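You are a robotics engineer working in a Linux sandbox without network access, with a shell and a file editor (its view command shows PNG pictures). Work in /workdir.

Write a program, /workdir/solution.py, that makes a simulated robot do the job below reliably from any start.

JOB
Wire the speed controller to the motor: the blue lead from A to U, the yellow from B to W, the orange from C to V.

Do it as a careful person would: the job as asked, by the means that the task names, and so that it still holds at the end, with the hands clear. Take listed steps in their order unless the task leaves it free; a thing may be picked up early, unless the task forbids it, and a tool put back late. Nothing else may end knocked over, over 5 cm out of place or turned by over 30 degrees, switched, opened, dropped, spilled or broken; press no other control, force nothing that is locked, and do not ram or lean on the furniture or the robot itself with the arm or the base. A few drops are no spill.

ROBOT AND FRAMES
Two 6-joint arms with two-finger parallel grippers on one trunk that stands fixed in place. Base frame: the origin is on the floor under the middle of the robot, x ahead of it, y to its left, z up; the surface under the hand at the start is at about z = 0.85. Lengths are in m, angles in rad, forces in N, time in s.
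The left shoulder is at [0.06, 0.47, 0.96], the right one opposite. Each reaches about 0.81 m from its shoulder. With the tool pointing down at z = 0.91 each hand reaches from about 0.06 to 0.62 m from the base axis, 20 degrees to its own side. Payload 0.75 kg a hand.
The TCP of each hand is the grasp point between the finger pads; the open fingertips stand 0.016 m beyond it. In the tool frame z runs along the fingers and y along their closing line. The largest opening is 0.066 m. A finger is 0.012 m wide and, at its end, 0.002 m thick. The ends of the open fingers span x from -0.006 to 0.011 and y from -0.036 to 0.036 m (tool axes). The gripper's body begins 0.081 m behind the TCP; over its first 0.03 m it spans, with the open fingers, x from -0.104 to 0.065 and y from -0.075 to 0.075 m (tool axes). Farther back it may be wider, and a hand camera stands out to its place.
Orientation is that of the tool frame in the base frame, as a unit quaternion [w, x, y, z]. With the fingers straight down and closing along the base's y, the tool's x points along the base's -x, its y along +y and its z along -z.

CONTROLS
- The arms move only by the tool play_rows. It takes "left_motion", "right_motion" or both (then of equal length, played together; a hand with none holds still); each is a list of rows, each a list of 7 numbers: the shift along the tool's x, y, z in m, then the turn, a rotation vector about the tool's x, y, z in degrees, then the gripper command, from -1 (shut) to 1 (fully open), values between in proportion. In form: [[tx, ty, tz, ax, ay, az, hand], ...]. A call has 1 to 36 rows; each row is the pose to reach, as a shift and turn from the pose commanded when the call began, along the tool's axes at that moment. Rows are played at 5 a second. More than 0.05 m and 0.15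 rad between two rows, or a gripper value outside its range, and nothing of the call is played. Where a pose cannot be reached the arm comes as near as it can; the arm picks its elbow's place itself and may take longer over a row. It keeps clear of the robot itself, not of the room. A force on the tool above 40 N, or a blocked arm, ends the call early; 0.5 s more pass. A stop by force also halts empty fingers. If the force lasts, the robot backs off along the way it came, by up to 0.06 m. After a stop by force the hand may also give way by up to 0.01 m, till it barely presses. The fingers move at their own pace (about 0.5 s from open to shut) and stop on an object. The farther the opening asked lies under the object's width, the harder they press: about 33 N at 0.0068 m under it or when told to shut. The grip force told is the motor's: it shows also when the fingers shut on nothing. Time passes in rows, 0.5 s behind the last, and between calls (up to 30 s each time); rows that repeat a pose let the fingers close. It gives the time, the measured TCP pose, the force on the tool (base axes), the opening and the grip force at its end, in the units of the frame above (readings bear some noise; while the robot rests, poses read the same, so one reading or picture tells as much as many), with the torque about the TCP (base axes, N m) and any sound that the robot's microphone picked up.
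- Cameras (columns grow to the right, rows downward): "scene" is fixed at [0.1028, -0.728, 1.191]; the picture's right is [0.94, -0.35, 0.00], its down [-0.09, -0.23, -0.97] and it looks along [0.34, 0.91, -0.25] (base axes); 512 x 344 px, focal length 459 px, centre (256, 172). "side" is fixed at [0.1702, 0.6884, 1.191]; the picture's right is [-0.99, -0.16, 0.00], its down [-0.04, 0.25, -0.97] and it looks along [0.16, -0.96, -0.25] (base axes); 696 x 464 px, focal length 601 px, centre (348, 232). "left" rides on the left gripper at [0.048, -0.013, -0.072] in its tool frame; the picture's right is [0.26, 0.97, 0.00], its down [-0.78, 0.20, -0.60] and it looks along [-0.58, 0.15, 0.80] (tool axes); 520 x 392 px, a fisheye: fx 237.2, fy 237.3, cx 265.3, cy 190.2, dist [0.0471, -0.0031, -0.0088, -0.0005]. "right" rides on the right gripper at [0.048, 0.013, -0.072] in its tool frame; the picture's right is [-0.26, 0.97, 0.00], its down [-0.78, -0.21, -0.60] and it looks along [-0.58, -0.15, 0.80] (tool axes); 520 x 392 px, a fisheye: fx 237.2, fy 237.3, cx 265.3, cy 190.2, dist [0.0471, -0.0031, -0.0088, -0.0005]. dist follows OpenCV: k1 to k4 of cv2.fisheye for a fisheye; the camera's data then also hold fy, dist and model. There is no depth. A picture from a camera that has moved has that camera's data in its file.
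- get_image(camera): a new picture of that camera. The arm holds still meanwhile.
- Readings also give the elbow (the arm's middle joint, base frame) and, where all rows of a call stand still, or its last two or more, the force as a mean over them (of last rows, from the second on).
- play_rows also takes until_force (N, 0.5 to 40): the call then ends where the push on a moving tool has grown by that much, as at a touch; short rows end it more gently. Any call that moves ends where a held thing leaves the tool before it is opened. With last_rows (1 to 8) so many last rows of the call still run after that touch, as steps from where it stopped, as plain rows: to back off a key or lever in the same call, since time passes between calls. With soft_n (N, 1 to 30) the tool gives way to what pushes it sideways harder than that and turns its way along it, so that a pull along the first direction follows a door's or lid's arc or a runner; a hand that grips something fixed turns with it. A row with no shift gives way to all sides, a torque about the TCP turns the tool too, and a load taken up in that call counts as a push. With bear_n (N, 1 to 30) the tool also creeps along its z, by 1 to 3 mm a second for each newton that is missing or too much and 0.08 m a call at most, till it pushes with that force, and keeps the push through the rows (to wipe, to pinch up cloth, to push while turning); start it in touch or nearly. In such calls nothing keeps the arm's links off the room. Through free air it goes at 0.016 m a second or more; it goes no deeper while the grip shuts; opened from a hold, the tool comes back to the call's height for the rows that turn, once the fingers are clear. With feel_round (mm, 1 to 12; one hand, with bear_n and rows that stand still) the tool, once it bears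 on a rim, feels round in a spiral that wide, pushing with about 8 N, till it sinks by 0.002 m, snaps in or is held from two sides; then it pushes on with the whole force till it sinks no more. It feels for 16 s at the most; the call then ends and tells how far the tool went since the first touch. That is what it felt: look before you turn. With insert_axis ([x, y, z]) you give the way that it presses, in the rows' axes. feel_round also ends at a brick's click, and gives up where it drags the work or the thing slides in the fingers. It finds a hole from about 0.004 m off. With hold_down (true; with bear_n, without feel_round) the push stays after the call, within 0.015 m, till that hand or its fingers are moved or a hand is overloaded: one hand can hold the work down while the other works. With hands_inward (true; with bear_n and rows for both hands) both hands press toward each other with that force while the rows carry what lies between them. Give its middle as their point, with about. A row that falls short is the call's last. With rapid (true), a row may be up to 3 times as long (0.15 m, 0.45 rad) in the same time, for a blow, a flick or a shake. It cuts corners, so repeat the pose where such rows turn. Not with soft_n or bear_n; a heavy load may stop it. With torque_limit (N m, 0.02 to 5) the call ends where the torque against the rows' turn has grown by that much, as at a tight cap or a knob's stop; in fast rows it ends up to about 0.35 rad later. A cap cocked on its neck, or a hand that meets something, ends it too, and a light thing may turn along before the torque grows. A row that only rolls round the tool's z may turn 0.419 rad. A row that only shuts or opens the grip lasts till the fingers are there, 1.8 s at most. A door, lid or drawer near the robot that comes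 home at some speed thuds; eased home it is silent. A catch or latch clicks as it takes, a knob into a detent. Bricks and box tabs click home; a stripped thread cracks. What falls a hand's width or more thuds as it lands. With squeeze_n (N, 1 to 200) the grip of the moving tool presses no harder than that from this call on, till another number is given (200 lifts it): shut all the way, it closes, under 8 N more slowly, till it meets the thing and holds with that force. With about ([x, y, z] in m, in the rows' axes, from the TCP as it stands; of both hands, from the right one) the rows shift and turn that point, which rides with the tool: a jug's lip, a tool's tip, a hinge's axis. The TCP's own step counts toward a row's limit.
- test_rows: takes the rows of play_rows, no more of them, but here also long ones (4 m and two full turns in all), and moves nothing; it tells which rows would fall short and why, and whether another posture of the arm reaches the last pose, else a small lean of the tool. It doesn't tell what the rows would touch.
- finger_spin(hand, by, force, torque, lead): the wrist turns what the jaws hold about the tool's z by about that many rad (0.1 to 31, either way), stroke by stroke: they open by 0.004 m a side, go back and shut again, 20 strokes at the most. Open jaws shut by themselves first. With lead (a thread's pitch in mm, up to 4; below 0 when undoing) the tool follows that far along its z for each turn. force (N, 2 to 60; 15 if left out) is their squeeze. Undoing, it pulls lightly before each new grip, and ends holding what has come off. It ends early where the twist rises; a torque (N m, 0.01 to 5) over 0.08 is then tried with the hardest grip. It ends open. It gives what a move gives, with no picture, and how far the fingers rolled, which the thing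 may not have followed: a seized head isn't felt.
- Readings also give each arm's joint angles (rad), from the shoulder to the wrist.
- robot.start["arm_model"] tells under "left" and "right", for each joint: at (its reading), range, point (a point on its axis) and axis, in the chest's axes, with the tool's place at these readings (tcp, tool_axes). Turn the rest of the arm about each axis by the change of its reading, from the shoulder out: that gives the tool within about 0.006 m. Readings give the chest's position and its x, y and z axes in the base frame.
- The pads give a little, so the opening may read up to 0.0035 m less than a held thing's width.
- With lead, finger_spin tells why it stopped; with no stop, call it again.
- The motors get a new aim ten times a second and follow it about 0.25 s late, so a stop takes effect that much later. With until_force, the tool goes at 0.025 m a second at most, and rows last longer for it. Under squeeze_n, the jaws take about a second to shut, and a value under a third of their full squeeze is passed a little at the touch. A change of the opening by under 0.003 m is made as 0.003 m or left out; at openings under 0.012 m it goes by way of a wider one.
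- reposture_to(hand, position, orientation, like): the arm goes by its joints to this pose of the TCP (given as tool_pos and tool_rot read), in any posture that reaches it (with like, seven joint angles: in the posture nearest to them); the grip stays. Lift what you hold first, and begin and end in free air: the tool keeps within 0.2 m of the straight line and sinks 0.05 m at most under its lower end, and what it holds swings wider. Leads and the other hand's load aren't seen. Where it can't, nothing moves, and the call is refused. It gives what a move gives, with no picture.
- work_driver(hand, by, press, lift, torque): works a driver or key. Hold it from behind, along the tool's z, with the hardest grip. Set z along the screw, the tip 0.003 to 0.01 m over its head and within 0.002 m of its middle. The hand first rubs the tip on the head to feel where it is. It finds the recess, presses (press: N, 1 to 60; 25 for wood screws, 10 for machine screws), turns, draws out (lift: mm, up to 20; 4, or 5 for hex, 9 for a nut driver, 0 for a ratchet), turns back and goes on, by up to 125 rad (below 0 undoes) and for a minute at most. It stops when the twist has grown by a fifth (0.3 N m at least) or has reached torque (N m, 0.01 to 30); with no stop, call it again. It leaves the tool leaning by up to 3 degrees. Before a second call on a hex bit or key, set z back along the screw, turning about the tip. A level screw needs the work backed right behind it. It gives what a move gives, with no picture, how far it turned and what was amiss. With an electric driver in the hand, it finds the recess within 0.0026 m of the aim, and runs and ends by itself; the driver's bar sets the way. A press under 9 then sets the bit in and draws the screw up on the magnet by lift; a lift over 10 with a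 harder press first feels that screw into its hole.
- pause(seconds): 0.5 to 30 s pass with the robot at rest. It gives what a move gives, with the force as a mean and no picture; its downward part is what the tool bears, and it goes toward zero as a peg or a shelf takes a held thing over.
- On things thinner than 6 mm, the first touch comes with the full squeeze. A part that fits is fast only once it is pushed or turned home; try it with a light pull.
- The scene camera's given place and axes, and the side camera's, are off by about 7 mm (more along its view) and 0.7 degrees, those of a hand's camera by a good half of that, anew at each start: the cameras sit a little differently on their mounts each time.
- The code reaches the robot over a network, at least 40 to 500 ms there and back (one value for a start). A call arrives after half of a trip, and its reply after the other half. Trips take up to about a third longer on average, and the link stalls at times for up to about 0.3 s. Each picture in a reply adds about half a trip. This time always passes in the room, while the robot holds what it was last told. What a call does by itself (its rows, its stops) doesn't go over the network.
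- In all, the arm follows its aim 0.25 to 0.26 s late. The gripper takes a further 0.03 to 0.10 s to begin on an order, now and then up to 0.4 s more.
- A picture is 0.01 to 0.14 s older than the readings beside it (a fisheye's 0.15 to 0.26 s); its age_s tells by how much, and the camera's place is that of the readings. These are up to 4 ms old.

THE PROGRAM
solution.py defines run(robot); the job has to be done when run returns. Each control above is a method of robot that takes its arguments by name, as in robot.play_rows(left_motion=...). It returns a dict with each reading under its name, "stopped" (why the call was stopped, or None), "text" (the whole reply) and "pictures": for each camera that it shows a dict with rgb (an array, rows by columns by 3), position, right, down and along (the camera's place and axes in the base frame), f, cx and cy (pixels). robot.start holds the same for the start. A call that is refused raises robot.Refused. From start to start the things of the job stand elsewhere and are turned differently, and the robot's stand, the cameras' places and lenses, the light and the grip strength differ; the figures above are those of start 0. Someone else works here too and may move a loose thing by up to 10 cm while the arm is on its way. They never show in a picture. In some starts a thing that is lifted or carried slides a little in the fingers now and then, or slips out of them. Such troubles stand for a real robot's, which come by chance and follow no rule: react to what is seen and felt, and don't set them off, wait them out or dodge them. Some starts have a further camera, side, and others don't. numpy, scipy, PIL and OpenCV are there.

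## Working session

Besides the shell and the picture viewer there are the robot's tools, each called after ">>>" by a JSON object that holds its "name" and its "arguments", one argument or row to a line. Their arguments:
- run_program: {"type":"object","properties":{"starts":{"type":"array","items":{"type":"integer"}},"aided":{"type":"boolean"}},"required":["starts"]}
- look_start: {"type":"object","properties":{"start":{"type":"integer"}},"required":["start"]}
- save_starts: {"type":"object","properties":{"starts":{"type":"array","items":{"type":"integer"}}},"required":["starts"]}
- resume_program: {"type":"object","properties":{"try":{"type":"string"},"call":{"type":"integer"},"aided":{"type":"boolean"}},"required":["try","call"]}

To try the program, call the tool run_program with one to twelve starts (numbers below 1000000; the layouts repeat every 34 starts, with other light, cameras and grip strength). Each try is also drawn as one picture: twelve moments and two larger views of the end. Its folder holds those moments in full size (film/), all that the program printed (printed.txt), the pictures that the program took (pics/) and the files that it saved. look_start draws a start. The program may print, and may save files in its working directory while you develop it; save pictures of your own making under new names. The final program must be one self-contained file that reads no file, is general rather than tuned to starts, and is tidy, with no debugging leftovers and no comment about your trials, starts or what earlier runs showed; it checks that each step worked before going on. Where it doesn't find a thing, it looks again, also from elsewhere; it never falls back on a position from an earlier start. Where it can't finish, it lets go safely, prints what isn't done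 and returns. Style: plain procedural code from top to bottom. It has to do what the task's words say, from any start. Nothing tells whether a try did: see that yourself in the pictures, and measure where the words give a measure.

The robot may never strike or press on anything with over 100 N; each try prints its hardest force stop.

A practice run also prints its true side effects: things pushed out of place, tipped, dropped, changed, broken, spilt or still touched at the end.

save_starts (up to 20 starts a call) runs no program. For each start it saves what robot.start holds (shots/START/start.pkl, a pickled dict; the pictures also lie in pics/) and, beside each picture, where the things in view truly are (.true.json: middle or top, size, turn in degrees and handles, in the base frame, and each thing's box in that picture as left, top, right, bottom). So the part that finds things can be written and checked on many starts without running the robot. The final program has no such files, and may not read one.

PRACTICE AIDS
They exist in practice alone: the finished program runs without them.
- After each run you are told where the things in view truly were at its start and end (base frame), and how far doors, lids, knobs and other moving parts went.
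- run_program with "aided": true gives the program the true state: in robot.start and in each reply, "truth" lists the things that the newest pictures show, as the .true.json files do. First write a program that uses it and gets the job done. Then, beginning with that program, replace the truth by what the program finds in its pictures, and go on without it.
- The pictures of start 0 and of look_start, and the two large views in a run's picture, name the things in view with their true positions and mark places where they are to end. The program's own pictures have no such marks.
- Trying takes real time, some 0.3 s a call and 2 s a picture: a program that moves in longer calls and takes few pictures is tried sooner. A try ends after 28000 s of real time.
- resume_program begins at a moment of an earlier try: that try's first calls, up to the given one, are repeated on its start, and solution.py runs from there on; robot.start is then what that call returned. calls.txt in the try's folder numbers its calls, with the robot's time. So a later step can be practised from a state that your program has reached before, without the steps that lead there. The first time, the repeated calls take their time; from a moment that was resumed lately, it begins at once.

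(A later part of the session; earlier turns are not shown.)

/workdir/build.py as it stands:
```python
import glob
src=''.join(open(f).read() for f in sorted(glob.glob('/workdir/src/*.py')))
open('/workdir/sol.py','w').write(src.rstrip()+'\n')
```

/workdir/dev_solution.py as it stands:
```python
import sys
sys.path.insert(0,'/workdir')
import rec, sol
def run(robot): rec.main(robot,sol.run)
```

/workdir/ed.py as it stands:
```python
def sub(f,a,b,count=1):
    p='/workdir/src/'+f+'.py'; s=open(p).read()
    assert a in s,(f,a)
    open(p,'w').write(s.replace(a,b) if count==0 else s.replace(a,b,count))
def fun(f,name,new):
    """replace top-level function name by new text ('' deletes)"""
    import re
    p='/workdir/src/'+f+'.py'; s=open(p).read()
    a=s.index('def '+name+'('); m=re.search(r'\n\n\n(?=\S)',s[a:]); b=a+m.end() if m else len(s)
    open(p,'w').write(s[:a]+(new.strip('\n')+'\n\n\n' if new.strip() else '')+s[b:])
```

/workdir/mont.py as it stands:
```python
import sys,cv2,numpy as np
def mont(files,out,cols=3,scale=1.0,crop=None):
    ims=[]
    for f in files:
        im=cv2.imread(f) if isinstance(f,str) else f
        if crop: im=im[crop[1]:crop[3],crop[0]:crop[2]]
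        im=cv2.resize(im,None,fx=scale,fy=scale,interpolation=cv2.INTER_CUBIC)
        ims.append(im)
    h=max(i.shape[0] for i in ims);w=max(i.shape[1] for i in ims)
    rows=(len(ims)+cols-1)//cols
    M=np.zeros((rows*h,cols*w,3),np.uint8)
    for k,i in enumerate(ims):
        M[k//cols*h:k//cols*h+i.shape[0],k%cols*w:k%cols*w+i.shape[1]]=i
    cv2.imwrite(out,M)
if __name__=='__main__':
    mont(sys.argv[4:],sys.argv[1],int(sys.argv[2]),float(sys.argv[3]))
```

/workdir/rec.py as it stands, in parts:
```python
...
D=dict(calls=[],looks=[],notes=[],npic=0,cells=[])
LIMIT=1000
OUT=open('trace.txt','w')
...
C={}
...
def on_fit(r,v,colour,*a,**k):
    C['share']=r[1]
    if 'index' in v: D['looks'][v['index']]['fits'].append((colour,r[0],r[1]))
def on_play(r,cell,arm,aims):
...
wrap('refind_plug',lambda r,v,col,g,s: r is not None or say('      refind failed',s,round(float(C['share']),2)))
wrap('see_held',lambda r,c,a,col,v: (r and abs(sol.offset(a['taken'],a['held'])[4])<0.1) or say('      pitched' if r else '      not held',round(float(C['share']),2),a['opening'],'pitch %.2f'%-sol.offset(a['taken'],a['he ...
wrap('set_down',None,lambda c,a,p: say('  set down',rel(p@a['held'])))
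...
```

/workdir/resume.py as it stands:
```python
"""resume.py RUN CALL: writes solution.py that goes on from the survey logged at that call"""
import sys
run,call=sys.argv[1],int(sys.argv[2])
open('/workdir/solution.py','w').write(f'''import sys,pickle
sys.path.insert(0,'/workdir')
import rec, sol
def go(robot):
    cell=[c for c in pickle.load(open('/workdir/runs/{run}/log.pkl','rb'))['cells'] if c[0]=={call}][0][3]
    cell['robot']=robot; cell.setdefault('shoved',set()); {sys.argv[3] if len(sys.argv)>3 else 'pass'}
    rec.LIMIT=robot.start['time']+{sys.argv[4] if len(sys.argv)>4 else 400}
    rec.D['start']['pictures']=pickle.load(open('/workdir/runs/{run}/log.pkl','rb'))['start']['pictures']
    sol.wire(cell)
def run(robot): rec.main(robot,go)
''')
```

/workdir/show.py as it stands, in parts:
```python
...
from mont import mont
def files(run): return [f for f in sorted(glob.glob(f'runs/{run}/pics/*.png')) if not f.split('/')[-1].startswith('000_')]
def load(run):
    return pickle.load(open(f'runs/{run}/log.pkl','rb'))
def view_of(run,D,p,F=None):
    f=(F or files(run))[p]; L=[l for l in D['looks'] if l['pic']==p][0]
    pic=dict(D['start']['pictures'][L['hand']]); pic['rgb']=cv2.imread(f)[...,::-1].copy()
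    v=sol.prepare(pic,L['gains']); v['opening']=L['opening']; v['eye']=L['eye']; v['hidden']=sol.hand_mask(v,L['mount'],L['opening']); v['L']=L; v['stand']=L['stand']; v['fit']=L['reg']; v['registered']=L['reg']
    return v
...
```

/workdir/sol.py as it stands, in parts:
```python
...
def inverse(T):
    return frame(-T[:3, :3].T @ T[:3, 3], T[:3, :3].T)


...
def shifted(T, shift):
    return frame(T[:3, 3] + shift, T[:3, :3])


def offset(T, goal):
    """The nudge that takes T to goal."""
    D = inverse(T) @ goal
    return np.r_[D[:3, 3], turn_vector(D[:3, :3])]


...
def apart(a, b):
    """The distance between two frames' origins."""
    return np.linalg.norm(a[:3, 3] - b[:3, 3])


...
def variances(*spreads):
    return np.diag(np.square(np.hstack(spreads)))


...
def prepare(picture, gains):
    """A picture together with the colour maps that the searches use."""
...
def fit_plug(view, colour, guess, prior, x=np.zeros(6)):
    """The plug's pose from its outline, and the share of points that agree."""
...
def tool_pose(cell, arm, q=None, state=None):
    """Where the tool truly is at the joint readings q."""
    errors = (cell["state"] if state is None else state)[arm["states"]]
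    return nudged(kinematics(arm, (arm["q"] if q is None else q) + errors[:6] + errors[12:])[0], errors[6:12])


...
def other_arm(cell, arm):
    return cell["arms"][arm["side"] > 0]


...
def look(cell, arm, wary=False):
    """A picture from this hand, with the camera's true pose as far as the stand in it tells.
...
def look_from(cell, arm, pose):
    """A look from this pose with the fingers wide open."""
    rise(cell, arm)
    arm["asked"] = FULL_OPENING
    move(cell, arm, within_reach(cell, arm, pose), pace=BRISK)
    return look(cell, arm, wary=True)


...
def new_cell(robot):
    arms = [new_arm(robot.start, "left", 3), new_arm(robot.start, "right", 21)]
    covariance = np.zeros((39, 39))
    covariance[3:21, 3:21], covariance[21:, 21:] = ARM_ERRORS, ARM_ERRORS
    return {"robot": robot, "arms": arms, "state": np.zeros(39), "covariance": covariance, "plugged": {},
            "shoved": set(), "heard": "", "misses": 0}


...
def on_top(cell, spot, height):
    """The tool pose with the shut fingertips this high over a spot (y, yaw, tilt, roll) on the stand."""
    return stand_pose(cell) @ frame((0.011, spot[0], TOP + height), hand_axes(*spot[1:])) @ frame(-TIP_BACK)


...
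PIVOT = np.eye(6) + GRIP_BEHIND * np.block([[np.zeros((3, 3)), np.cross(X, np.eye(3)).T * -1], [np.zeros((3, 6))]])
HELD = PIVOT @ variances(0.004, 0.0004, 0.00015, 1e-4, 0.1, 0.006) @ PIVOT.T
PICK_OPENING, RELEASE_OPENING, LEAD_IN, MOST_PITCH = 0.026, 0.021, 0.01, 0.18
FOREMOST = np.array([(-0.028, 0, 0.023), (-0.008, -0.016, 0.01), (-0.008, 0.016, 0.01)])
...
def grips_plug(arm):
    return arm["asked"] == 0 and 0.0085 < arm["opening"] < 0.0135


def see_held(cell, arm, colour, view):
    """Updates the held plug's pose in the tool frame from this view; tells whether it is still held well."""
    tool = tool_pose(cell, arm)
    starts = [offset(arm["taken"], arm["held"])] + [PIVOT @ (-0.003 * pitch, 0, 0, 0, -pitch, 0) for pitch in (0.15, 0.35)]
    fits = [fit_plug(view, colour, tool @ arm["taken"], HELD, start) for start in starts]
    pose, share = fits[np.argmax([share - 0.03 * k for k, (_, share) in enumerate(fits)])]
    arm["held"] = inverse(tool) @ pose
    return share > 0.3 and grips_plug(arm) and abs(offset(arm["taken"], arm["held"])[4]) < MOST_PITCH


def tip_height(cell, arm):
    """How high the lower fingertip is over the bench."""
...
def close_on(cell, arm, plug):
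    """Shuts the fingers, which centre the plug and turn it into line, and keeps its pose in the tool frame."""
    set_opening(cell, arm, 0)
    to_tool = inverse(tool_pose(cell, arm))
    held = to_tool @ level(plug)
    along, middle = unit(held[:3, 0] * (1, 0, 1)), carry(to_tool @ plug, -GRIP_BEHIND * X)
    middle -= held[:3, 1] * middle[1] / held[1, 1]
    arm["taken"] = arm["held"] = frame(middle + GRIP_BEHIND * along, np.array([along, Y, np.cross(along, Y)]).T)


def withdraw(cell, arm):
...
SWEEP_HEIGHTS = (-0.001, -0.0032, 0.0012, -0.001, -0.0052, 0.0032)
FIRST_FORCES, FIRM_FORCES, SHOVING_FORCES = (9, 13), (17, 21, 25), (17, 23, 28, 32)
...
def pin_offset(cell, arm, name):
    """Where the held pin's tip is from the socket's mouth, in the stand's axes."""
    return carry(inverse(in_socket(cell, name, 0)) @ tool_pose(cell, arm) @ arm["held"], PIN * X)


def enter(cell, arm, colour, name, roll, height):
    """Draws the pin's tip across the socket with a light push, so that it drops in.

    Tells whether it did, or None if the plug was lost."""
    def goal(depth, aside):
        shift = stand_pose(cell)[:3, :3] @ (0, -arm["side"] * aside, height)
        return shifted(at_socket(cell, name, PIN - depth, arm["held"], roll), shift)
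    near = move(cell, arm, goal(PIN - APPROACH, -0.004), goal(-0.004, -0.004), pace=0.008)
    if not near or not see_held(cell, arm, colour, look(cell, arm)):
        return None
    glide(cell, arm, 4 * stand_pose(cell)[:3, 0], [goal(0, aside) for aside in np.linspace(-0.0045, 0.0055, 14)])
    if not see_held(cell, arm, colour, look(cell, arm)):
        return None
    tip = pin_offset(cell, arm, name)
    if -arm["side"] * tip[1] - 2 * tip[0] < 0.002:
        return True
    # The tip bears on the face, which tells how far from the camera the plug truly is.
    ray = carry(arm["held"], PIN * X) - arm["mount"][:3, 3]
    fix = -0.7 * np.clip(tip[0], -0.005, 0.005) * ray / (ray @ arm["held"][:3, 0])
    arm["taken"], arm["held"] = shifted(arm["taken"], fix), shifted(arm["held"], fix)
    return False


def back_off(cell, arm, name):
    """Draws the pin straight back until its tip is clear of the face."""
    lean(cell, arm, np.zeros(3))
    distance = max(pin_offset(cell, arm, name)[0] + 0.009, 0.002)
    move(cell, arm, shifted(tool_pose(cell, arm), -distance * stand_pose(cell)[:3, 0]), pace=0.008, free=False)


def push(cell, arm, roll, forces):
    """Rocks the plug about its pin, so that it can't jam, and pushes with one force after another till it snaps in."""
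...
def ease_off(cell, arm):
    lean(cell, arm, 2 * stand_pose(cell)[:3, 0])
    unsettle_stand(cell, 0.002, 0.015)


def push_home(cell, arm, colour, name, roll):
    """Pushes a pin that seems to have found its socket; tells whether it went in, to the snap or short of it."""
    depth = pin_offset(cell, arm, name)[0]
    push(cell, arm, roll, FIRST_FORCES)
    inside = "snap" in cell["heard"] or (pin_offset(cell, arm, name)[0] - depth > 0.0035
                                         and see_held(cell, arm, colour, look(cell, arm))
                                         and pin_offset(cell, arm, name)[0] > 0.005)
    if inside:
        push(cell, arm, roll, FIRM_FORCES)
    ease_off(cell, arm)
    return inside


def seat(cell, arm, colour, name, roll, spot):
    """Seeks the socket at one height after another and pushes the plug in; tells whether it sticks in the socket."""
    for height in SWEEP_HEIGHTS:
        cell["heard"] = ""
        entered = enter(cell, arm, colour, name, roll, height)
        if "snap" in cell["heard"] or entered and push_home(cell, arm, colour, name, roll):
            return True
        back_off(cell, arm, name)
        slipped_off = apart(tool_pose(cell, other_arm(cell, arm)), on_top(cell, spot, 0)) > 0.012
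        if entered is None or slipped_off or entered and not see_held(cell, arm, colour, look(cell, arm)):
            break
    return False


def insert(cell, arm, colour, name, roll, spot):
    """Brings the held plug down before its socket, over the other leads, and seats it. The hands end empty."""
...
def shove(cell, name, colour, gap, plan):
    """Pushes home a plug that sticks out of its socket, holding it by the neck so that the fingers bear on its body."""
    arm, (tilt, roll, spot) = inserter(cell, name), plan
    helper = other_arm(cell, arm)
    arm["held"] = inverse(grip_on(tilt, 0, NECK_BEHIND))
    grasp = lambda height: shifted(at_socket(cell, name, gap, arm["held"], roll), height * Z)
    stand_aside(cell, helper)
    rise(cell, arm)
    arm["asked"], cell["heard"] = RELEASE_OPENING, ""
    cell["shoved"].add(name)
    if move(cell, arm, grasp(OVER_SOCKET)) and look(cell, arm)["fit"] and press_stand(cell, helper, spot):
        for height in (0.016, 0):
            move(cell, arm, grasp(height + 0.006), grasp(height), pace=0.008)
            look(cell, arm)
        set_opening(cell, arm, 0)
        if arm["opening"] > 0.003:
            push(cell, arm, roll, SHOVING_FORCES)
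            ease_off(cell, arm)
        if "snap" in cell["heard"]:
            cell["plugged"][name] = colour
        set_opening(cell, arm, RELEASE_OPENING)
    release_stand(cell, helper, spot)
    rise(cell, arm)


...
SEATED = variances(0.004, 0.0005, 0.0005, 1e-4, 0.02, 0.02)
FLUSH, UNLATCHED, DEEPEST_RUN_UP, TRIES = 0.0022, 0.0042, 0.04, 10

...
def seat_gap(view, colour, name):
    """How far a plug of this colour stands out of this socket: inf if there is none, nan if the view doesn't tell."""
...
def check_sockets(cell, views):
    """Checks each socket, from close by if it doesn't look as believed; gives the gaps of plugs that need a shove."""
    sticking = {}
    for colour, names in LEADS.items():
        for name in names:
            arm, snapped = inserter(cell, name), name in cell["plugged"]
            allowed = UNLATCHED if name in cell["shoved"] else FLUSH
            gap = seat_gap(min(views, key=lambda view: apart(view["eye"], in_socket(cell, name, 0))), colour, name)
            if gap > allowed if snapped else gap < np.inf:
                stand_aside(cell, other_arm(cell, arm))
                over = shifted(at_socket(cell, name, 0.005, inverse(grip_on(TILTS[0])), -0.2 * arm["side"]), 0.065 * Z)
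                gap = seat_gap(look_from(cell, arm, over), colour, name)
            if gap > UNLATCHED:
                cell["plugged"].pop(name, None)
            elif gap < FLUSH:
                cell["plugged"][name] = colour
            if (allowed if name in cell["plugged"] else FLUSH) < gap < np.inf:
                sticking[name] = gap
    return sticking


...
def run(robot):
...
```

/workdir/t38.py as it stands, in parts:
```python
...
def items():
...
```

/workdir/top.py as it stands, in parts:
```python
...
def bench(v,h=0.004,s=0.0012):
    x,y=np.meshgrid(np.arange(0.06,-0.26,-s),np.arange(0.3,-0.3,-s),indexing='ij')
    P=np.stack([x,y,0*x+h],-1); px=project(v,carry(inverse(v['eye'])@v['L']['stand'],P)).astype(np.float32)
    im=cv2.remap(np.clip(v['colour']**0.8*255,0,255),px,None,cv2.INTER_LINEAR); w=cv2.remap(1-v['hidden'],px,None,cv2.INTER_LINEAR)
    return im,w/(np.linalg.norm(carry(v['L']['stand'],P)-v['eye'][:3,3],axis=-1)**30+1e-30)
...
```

View /workdir/v/a.png

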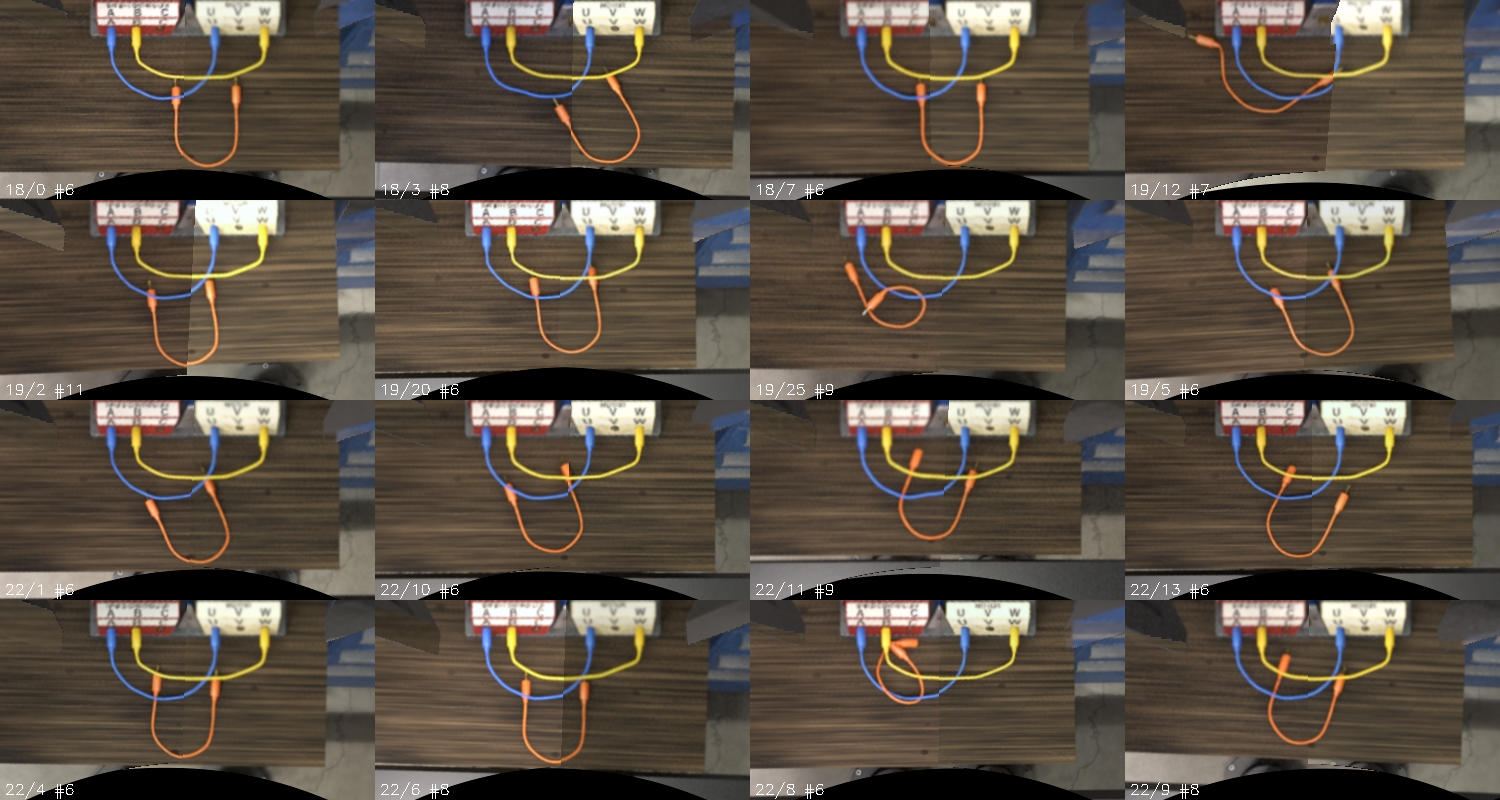

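```bash
cd /workdir && cat lay.py | head -40; ls shots | head -3; ls shots/0 shots/0/pics
```

```text
import json,glob,pickle,numpy as np
L={}
for s in range(34):
    T={}
    for f in glob.glob(f'shots/{s}/pics/*.true.json'):
        for t in json.load(open(f))['things']:
            T[(t['name'],tuple(t['centre']))]=t
    L[s]=list(T.values())
pickle.dump(L,open('lay.pkl','wb'))
for s in L:
    st=[t for t in L[s] if t['name']=='motor test stand'][0]; c=np.array(st['centre'])-[0.032,0,0]
    o=f"{s:2d} face {c[0]:.3f} {c[1]:+.3f} |"
    for col in ['blue','orange','yellow']:
        P=sorted([t for t in L[s] if t['name']==col+' plug'],key=lambda t:t['centre'][1])
        o+=' '+col[0]+' '+' '.join(f"({(t['centre'][0]-c[0])*1000:4.0f},{(t['centre'][1]-c[1])*1000:4.0f})" for t in P)+f" {P[0]['yaw']+90:3.0f}"
    b=[t for t in L[s] if t['name']=='servo test board']
    if b: o+=f" | board ({(b[0]['centre'][0]-c[0])*1000:4.0f},{(b[0]['centre'][1]-c[1])*1000:4.0f}) {b[0]['yaw']+90:.0f}"
    print(o)
print(b)
0
1
10
shots/0:
pics
start.pkl

shots/0/pics:
000_left.json
000_left.png
000_left.true.json
000_right.json
000_right.png
000_right.true.json
000_scene.json
000_scene.png
000_scene.true.json
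000_side.json
000_side.png
000_side.true.json
```

```bash
cd /workdir && cat > t46.py <<'EOF'
import pickle,numpy as np,cv2
from mont import mont
L=pickle.load(open('lay.pkl','rb')); ims=[]
for s in L:
    st=[t for t in L[s] if t['name']=='motor test stand'][0]; c=np.array(st['centre'])-[0.032,0,0]
    im=np.full((130,250,3),40,np.uint8); k=380
    px=lambda p:(int(135-(p[1]-c[1])*k),int(30-(p[0]-c[0])*k))
    cv2.rectangle(im,px(c+[0,0.155,0]),px(c+[0.066,-0.155,0]),(160,160,160),1)
    for y in (0.122,0.086,0.05,-0.05,-0.086,-0.122): cv2.circle(im,px(c+[0,y,0]),2,(200,200,200),-1)
    for col,bgr in (('blue',(255,130,60)),('yellow',(60,230,240)),('orange',(40,130,255))):
        P=[t for t in L[s] if t['name']==col+' plug']
        if len(P)<2: continue
        a,b=[np.array(t['centre'])[:2] for t in P[:2]]; yaw=np.radians(P[0]['yaw']+90); d=np.array([np.cos(yaw),np.sin(yaw)])
        m=(a+b)/2-0.072*d; r=(a-b)/2
        pts=[a+0.009*d]+[m+r*np.cos(t)-d*0.048*np.sin(t) for t in np.linspace(0,np.pi,12)]+[b+0.009*d]
        cv2.polylines(im,[np.array([px(p) for p in pts])],False,bgr,1,cv2.LINE_AA)
        for p in (a,b): cv2.line(im,px(p+0.009*d),px(p-0.015*d),bgr,4)
    cv2.putText(im,f"{s} x{c[0]:.2f} y{c[1]:+.2f}",(2,126),0,0.4,(255,255,255),1); cv2.rectangle(im,(0,0),(249,129),(90,90,90),1); ims.append(im)
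mont(ims,'v/a.png',6)
EOF
python3 t46.py
```

```text
(no output)
```

View /workdir/v/a.png

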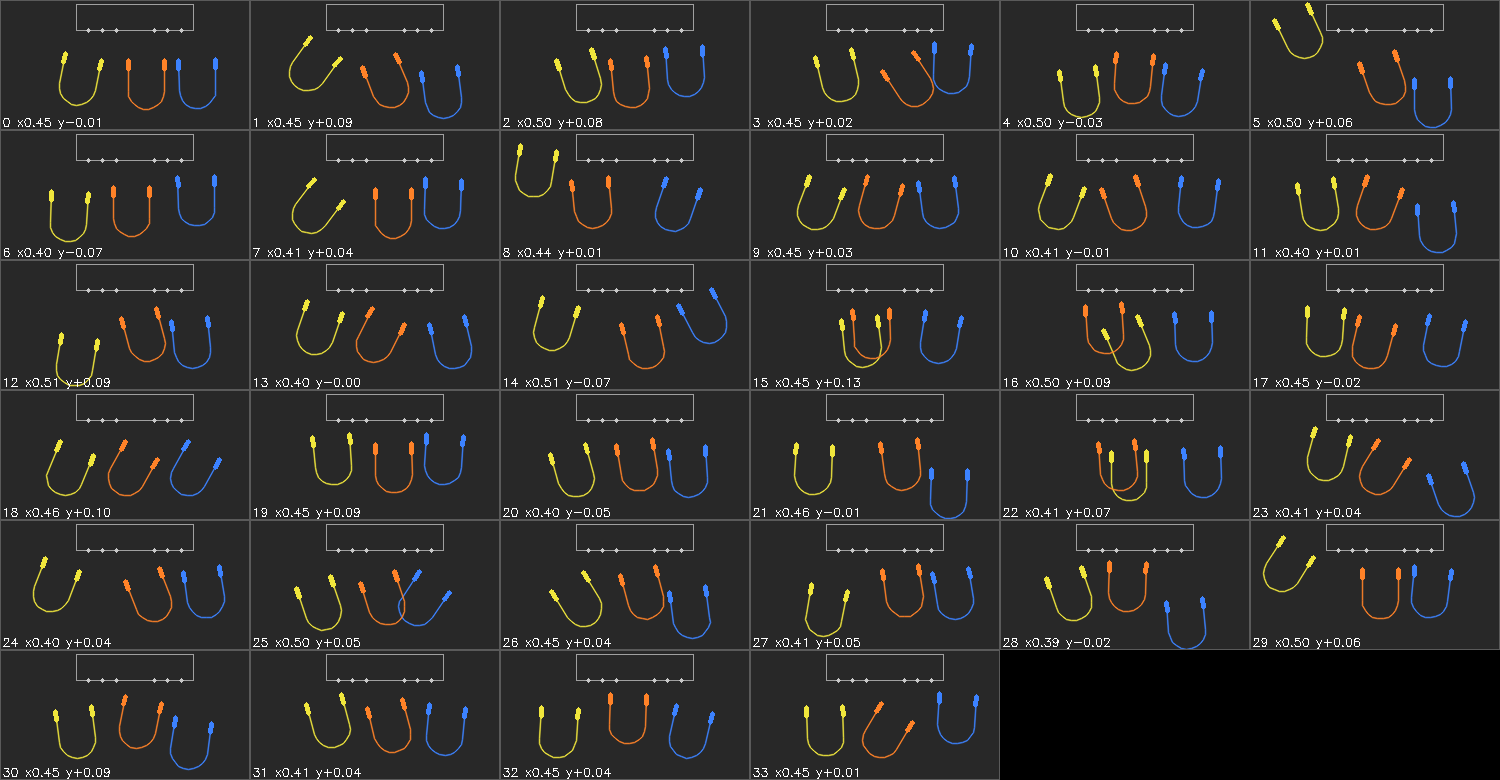

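```bash
cd /workdir && cat > top3.py <<'EOF'
"""top3.py RUN k... RUN k...: small bench maps"""
import sys,numpy as np,cv2,show
from top import *
ims=[]
for a in sys.argv[1:]:
    if 'start' in a: run=a; D=show.load(run); F=show.files(run); continue
    for k in (range(len(D['cells'])) if a=='all' else [int(a)]):
        if k>=len(D['cells']): continue
        call,col,idx,cell=D['cells'][k]
        if len(F)<D['npic']: F=[sorted(__import__('glob').glob(f'runs/{run}/pics/*.png'))[0]]*(D['npic']-len(F))+F
        F=F[len(F)-D['npic']:]
        parts=[bench(show.view_of(run,D,D['looks'][i]['pic'],F),s=0.0016) for i in idx]
        best=np.argmax([w for _,w in parts],0); im=np.zeros_like(parts[0][0])
        for j,(p,_) in enumerate(parts): im[best==j]=p[best==j]
        im=im[...,::-1].astype(np.uint8).copy(); cv2.putText(im,f"{run[1:3]}/{run[9:]} #{k} c{call} {''.join(cell['plugged'])}",(4,194),0,0.5,(255,255,255),1); ims.append(im)
mont(ims,'v/a.png',4)
EOF
python3 top3.py 019_start15 3 4 5 6 019_start16 3 4 5 6 019_start22 3 4 5 6 019_start25 0 1 2 3
```

```text
(no output)
```

View /workdir/v/a.png

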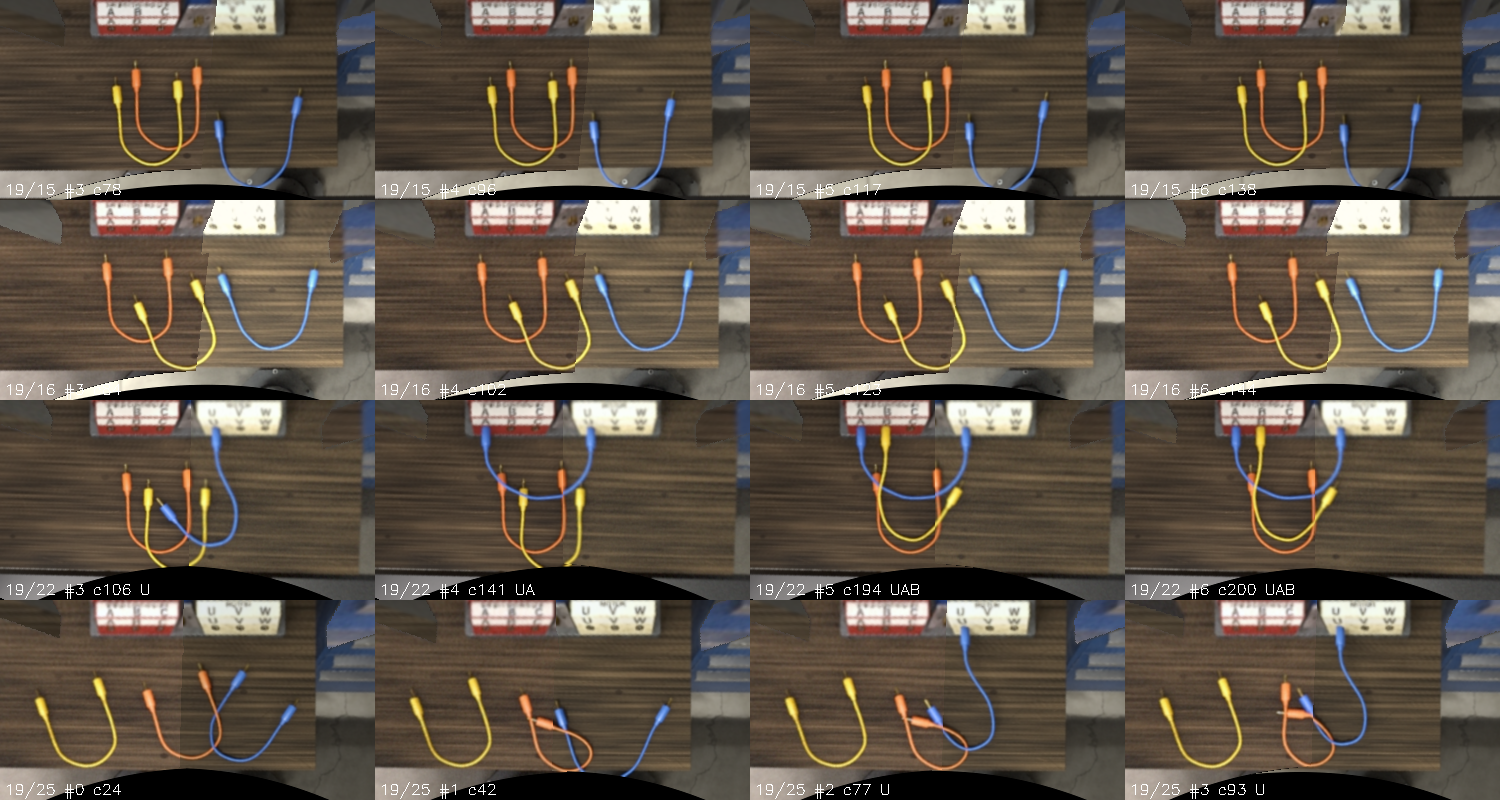

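```bash
cd /workdir && cat > t47.py <<'EOF'
import pickle,numpy as np,cv2
from sol import *
A=pickle.load(open('t44.pkl','rb')); A=[o for k,o in enumerate(A) if abs(o['true'])<30 and (abs(o['true'])>4 or k%2==0 or abs(o['loose'][0])>6)]
R=[]
for o in A:
    v=prepare(dict(o['cam'],rgb=cv2.imread(o['file'])[...,::-1].copy()),o['gains']); v['eye']=o['eye']; v['hidden']=np.zeros(v['pale'].shape,np.float32)
    g=o['eye']@inverse(o['mount'])@o['taken']; row=[]
    for sd in (0.035,0.05,0.07):
        prior=PIVOT@variances(0.004,0.0004,0.00015,1e-4,sd,0.006)@PIVOT.T
        fits=[fit_plug(v,o['col'],g,prior,PIVOT@[-0.003*t,0,0,0,-t,0]) for t in (0,0.15,0.35)]
        p,s=fits[np.argmax([f[1]-0.03*k for k,f in enumerate(fits)])]; row.append(np.degrees(-offset(g,p)[4]))
    R.append((o['true'],o['tight'][0],*row,o['loose'][0]))
R=np.array(R)
for lo,hi in ((-10,-4),(-4,4),(4,10),(10,18),(18,30)):
    m=(R[:,0]>=lo)&(R[:,0]<hi); print(lo,hi,m.sum(),'true %.1f'%R[m,0].mean(),*['| %.1f rms %.1f max %.0f'%(R[m,k].mean(),np.sqrt(((R[m,k]-R[m,0])**2).mean()),np.abs(R[m,k]).max()) for k in range(1,6)])
EOF
python3 t47.py; grep -n "out of reach" runs/022_start11/trace.txt; python3 - <<'EOF'
import pickle,numpy as np
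np.set_printoptions(precision=3,suppress=True,linewidth=200)
D=pickle.load(open('/workdir/runs/022_start11/log.pkl','rb'))
for i,(n,k,r) in enumerate(D['calls']):
    if 'out of reach' in r.get('text',''):
        print(i,n,{a:len(b) for a,b in k.items()}); print([l for l in r['text'].split('\n') if 'reach' in l]); print(np.array(D['calls'][i-1][2]['right_joint angles']),np.array(r['right_joint angles']),r['right_force'])
print(np.array(D['start']['arm_model']['right']['range']).T)
EOF
```

```text
-10 -4 18 true -6.1 | -1.4 rms 4.9 max 3 | -3.2 rms 3.9 max 10 | -4.1 rms 3.7 max 12 | -4.2 rms 4.6 max 14 | -4.6 rms 5.7 max 14
-4 4 272 true -0.0 | 0.6 rms 1.5 max 3 | 1.1 rms 2.2 max 7 | 1.4 rms 2.8 max 9 | 1.6 rms 3.1 max 10 | 1.7 rms 3.5 max 11
4 10 39 true 5.8 | 1.7 rms 4.4 max 3 | 4.2 rms 2.4 max 7 | 5.7 rms 2.5 max 11 | 6.6 rms 3.0 max 14 | 7.2 rms 3.5 max 15
10 18 6 true 14.7 | 1.5 rms 13.3 max 2 | 5.0 rms 9.9 max 6 | 9.6 rms 5.5 max 11 | 12.8 rms 2.0 max 15 | 14.6 rms 0.7 max 17
18 30 9 true 23.8 | 1.1 rms 22.9 max 2 | 3.7 rms 20.3 max 5 | 7.4 rms 16.7 max 10 | 13.3 rms 10.8 max 17 | 19.1 rms 5.4 max 22
127:[474 p148 970s]    !! play_rows None None ['right hand out of reach, approached as far as the arm can: row 3 (row 3: the arm would meet the other arm; short by 0.01 m and 0.017 rad)']
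128:[475 p148 971s]    !! play_rows None None ['right hand out of reach, approached as far as the arm can: row 1 (row 1: the arm would meet the other arm; short by 0.021 m and 0.0 rad)']
473 play_rows {'right_motion': 7}
['right hand out of reach, approached as far as the arm can: row 3 (row 3: the arm would meet the other arm; short by 0.01 m and 0.017 rad)']
[ 0.93   0.539  0.     1.325  0.054  0.92  -0.51 ] [ 0.93   0.539  0.     1.323  0.054  0.923 -0.508] [4.1, -1.9, 17.1]
474 play_rows {'right_motion': 6}
['right hand out of reach, approached as far as the arm can: row 1 (row 1: the arm would meet the other arm; short by 0.021 m and 0.0 rad)']
[ 0.93   0.539  0.     1.323  0.054  0.923 -0.508] [ 0.93   0.539  0.     1.323  0.054  0.923 -0.508] [2.9, -0.9, 16.3]
[[-3.054 -1.815  0.     0.035 -3.054 -1.833 -3.054]
 [ 3.054  1.222  0.     3.107  3.054  2.199  3.054]]
```

```bash
cd /workdir && cp -r src src_v7 && cat ed.py && python3 - <<'EOF'
from ed import *
f='src/h_handling.py'
sub(f,'''HELD = PIVOT @ variances(0.004, 0.0004, 0.00015, 1e-4, 0.1, 0.006) @ PIVOT.T
PICK_OPENING, RELEASE_OPENING, LEAD_IN, MOST_PITCH = 0.026, 0.021, 0.01, 0.18''',
'''HELD, TIPPED = (PIVOT @ variances(0.004, 0.0004, 0.00015, 1e-4, pitch, 0.006) @ PIVOT.T for pitch in (0.04, 0.1))
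PICK_OPENING, RELEASE_OPENING, LEAD_IN, MOST_PITCH = 0.026, 0.021, 0.01, 0.23''')
fun(f,'see_held','''def see_held(cell, arm, colour, view):
    """Updates the held plug's pose in the tool frame from this view; tells whether it is still held well."""
    tool = tool_pose(cell, arm)
    taken = tool @ arm["taken"]
    pose, share = fit_plug(view, colour, taken, HELD, offset(arm["taken"], shifted(arm["held"], -arm["farther"])))
    tipped, tipped_share = max((fit_plug(view, colour, taken, TIPPED, PIVOT @ (-0.003 * pitch, 0, 0, 0, -pitch, 0))
                                for pitch in (-0.2, 0.2, 0.4)), key=lambda fit: fit[1])
    slipped = abs(offset(taken, tipped)[4]) > MOST_PITCH and tipped_share > share + 0.05
    arm["held"] = shifted(inverse(tool) @ (tipped if slipped else pose), arm["farther"])
    return share > 0.3 and grips_plug(arm) and not slipped
''')
sub(f,'''np.array([along, Y, np.cross(along, Y)]).T)
''','''np.array([along, Y, np.cross(along, Y)]).T)
    arm["farther"] = np.zeros(3)
''')
sub(f,'''    arm["taken"], arm["held"] = shifted(arm["taken"], fix), shifted(arm["held"], fix)''','''    arm["farther"], arm["held"] = arm["farther"] + fix, shifted(arm["held"], fix)''')
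fun(f,'push_home','''def push_home(cell, arm, colour, name, roll):
    """Pushes a pin that seems to have found its socket; tells whether it went in, to the snap or short of it."""
    depth = pin_offset(cell, arm, name)[0]
    push(cell, arm, roll, FIRST_FORCES)
    inside, travel = "snap" in cell["heard"], pin_offset(cell, arm, name)[0] - depth
    if not inside:
        see_held(cell, arm, colour, look(cell, arm))
        inside = grips_plug(arm) and pin_offset(cell, arm, name)[0] > (0.005 if travel > 0.0035 else 0.007)
    if inside:
        push(cell, arm, roll, FIRM_FORCES)
    ease_off(cell, arm)
    return inside
''')
fun(f,'seat','''def seat(cell, arm, colour, name, roll, spot):
    """Seeks the socket at one height after another and pushes the plug in; tells whether it sticks in the socket."""
    for height in SWEEP_HEIGHTS:
        cell["heard"] = ""
        entered = enter(cell, arm, colour, name, roll, height)
        if "snap" in cell["heard"] or entered and push_home(cell, arm, colour, name, roll):
            return True
        back_off(cell, arm, name)
        held = entered is False or see_held(cell, arm, colour, look(cell, arm))
        if entered and pin_offset(cell, arm, name)[0] > 0.004:
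            return True
        if entered is None or not held or apart(tool_pose(cell, other_arm(cell, arm)), on_top(cell, spot, 0)) > 0.012:
            break
    return False
''')
sub(f,'cell["shoved"].add(name)','cell["checked"].add(name)')
sub('src/f_looking.py','"shoved": set()','"checked": set()')
f='src/i_wiring.py'
sub(f,'if name in cell["shoved"] else','if name in cell["checked"] else')
sub(f,'''                gap = seat_gap(look_from(cell, arm, over), colour, name)
''','''                gap = seat_gap(look_from(cell, arm, over), colour, name)
                if gap < FLUSH:
                    cell["checked"].add(name)
''')
sub(f,'0.0022, 0.0042, 0.04, 10','0.0022, 0.0042, 0.04, 14')
sub('rec.py','LIMIT=1000','LIMIT=1400')
sub('resume.py',"cell.setdefault('shoved',set())","cell.setdefault('checked',set())")
sub('rec.py',"""(r and abs(sol.offset(a['taken'],a['held'])[4])<0.1)""","""(r and abs(sol.offset(a['taken'],a['held'])[4])<0.12)""")
EOF
python3 build.py; grep -n "farther\|checked" sol.py; cmp solution.py dev_solution.py
```

```text
def sub(f,a,b,count=1):
    p='/workdir/src/'+f+'.py'; s=open(p).read()
    assert a in s,(f,a)
    open(p,'w').write(s.replace(a,b) if count==0 else s.replace(a,b,count))
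def fun(f,name,new):
    """replace top-level function name by new text ('' deletes)"""
    import re
    p='/workdir/src/'+f+'.py'; s=open(p).read()
    a=s.index('def '+name+'('); m=re.search(r'\n\n\n(?=\S)',s[a:]); b=a+m.end() if m else len(s)
    open(p,'w').write(s[:a]+(new.strip('\n')+'\n\n\n' if new.strip() else '')+s[b:])Traceback (most recent call last):
  File "<stdin>", line 3, in <module>
  File "/workdir/ed.py", line 2, in sub
    p='/workdir/src/'+f+'.py'; s=open(p).read()
                                 ~~~~^^^
FileNotFoundError: [Errno 2] No such file or directory: '/workdir/src/src/h_handling.py.py'
```

```bash
cd /workdir && python3 - <<'EOF'
from ed import *
f='h_handling'
sub(f,'''HELD = PIVOT @ variances(0.004, 0.0004, 0.00015, 1e-4, 0.1, 0.006) @ PIVOT.T
PICK_OPENING, RELEASE_OPENING, LEAD_IN, MOST_PITCH = 0.026, 0.021, 0.01, 0.18''',
'''HELD, TIPPED = (PIVOT @ variances(0.004, 0.0004, 0.00015, 1e-4, pitch, 0.006) @ PIVOT.T for pitch in (0.04, 0.1))
PICK_OPENING, RELEASE_OPENING, LEAD_IN, MOST_PITCH = 0.026, 0.021, 0.01, 0.23''')
fun(f,'see_held','''def see_held(cell, arm, colour, view):
    """Updates the held plug's pose in the tool frame from this view; tells whether it is still held well."""
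    tool = tool_pose(cell, arm)
    taken = tool @ arm["taken"]
    pose, share = fit_plug(view, colour, taken, HELD, offset(arm["taken"], shifted(arm["held"], -arm["farther"])))
    tipped, tipped_share = max((fit_plug(view, colour, taken, TIPPED, PIVOT @ (-0.003 * pitch, 0, 0, 0, -pitch, 0))
                                for pitch in (-0.2, 0.2, 0.4)), key=lambda fit: fit[1])
    slipped = abs(offset(taken, tipped)[4]) > MOST_PITCH and tipped_share > share + 0.05
    arm["held"] = shifted(inverse(tool) @ (tipped if slipped else pose), arm["farther"])
    return share > 0.3 and grips_plug(arm) and not slipped
''')
sub(f,'''np.array([along, Y, np.cross(along, Y)]).T)
''','''np.array([along, Y, np.cross(along, Y)]).T)
    arm["farther"] = np.zeros(3)
''')
sub(f,'''    arm["taken"], arm["held"] = shifted(arm["taken"], fix), shifted(arm["held"], fix)''','''    arm["farther"], arm["held"] = arm["farther"] + fix, shifted(arm["held"], fix)''')
fun(f,'push_home','''def push_home(cell, arm, colour, name, roll):
    """Pushes a pin that seems to have found its socket; tells whether it went in, to the snap or short of it."""
    depth = pin_offset(cell, arm, name)[0]
    push(cell, arm, roll, FIRST_FORCES)
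    inside, travel = "snap" in cell["heard"], pin_offset(cell, arm, name)[0] - depth
    if not inside:
        see_held(cell, arm, colour, look(cell, arm))
        inside = grips_plug(arm) and pin_offset(cell, arm, name)[0] > (0.005 if travel > 0.0035 else 0.007)
    if inside:
        push(cell, arm, roll, FIRM_FORCES)
    ease_off(cell, arm)
    return inside
''')
fun(f,'seat','''def seat(cell, arm, colour, name, roll, spot):
    """Seeks the socket at one height after another and pushes the plug in; tells whether it sticks in the socket."""
    for height in SWEEP_HEIGHTS:
        cell["heard"] = ""
        entered = enter(cell, arm, colour, name, roll, height)
        if "snap" in cell["heard"] or entered and push_home(cell, arm, colour, name, roll):
            return True
        back_off(cell, arm, name)
        held = entered is False or see_held(cell, arm, colour, look(cell, arm))
        if entered and pin_offset(cell, arm, name)[0] > 0.004:
            return True
        if entered is None or not held or apart(tool_pose(cell, other_arm(cell, arm)), on_top(cell, spot, 0)) > 0.012:
            break
    return False
''')
sub(f,'cell["shoved"].add(name)','cell["checked"].add(name)')
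sub('f_looking','"shoved": set()','"checked": set()')
f='i_wiring'
sub(f,'if name in cell["shoved"] else','if name in cell["checked"] else')
sub(f,'''                gap = seat_gap(look_from(cell, arm, over), colour, name)
''','''                gap = seat_gap(look_from(cell, arm, over), colour, name)
                if gap < FLUSH:
                    cell["checked"].add(name)
''')
sub(f,'0.0022, 0.0042, 0.04, 10','0.0022, 0.0042, 0.04, 14')
EOF
sed -i 's/LIMIT=1000/LIMIT=1400/; s/\[4\])<0.1)/[4])<0.12)/' rec.py
sed -i "s/cell.setdefault('shoved',set())/cell.setdefault('checked',set())/" resume.py
python3 - <<'EOF'
s=open('/workdir/rec.py').read()
s=s.replace("    C['share']=r[1]\n","    C['share']=r[1] if a[1] is not sol.TIPPED else C['share']\n")
open('/workdir/rec.py','w').write(s)
EOF
python3 build.py; grep -n "farther\|checked" sol.py; cmp solution.py dev_solution.py; python3 -c "import rec"
```

```text
839:            "checked": set(), "heard": "", "misses": 0}
1012:    pose, share = fit_plug(view, colour, taken, HELD, offset(arm["taken"], shifted(arm["held"], -arm["farther"])))
1016:    arm["held"] = shifted(inverse(tool) @ (tipped if slipped else pose), arm["farther"])
1066:    arm["farther"] = np.zeros(3)
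1194:    arm["farther"], arm["held"] = arm["farther"] + fix, shifted(arm["held"], fix)
1280:    cell["checked"].add(name)
1343:            allowed = UNLATCHED if name in cell["checked"] else FLUSH
1350:                    cell["checked"].add(name)
```

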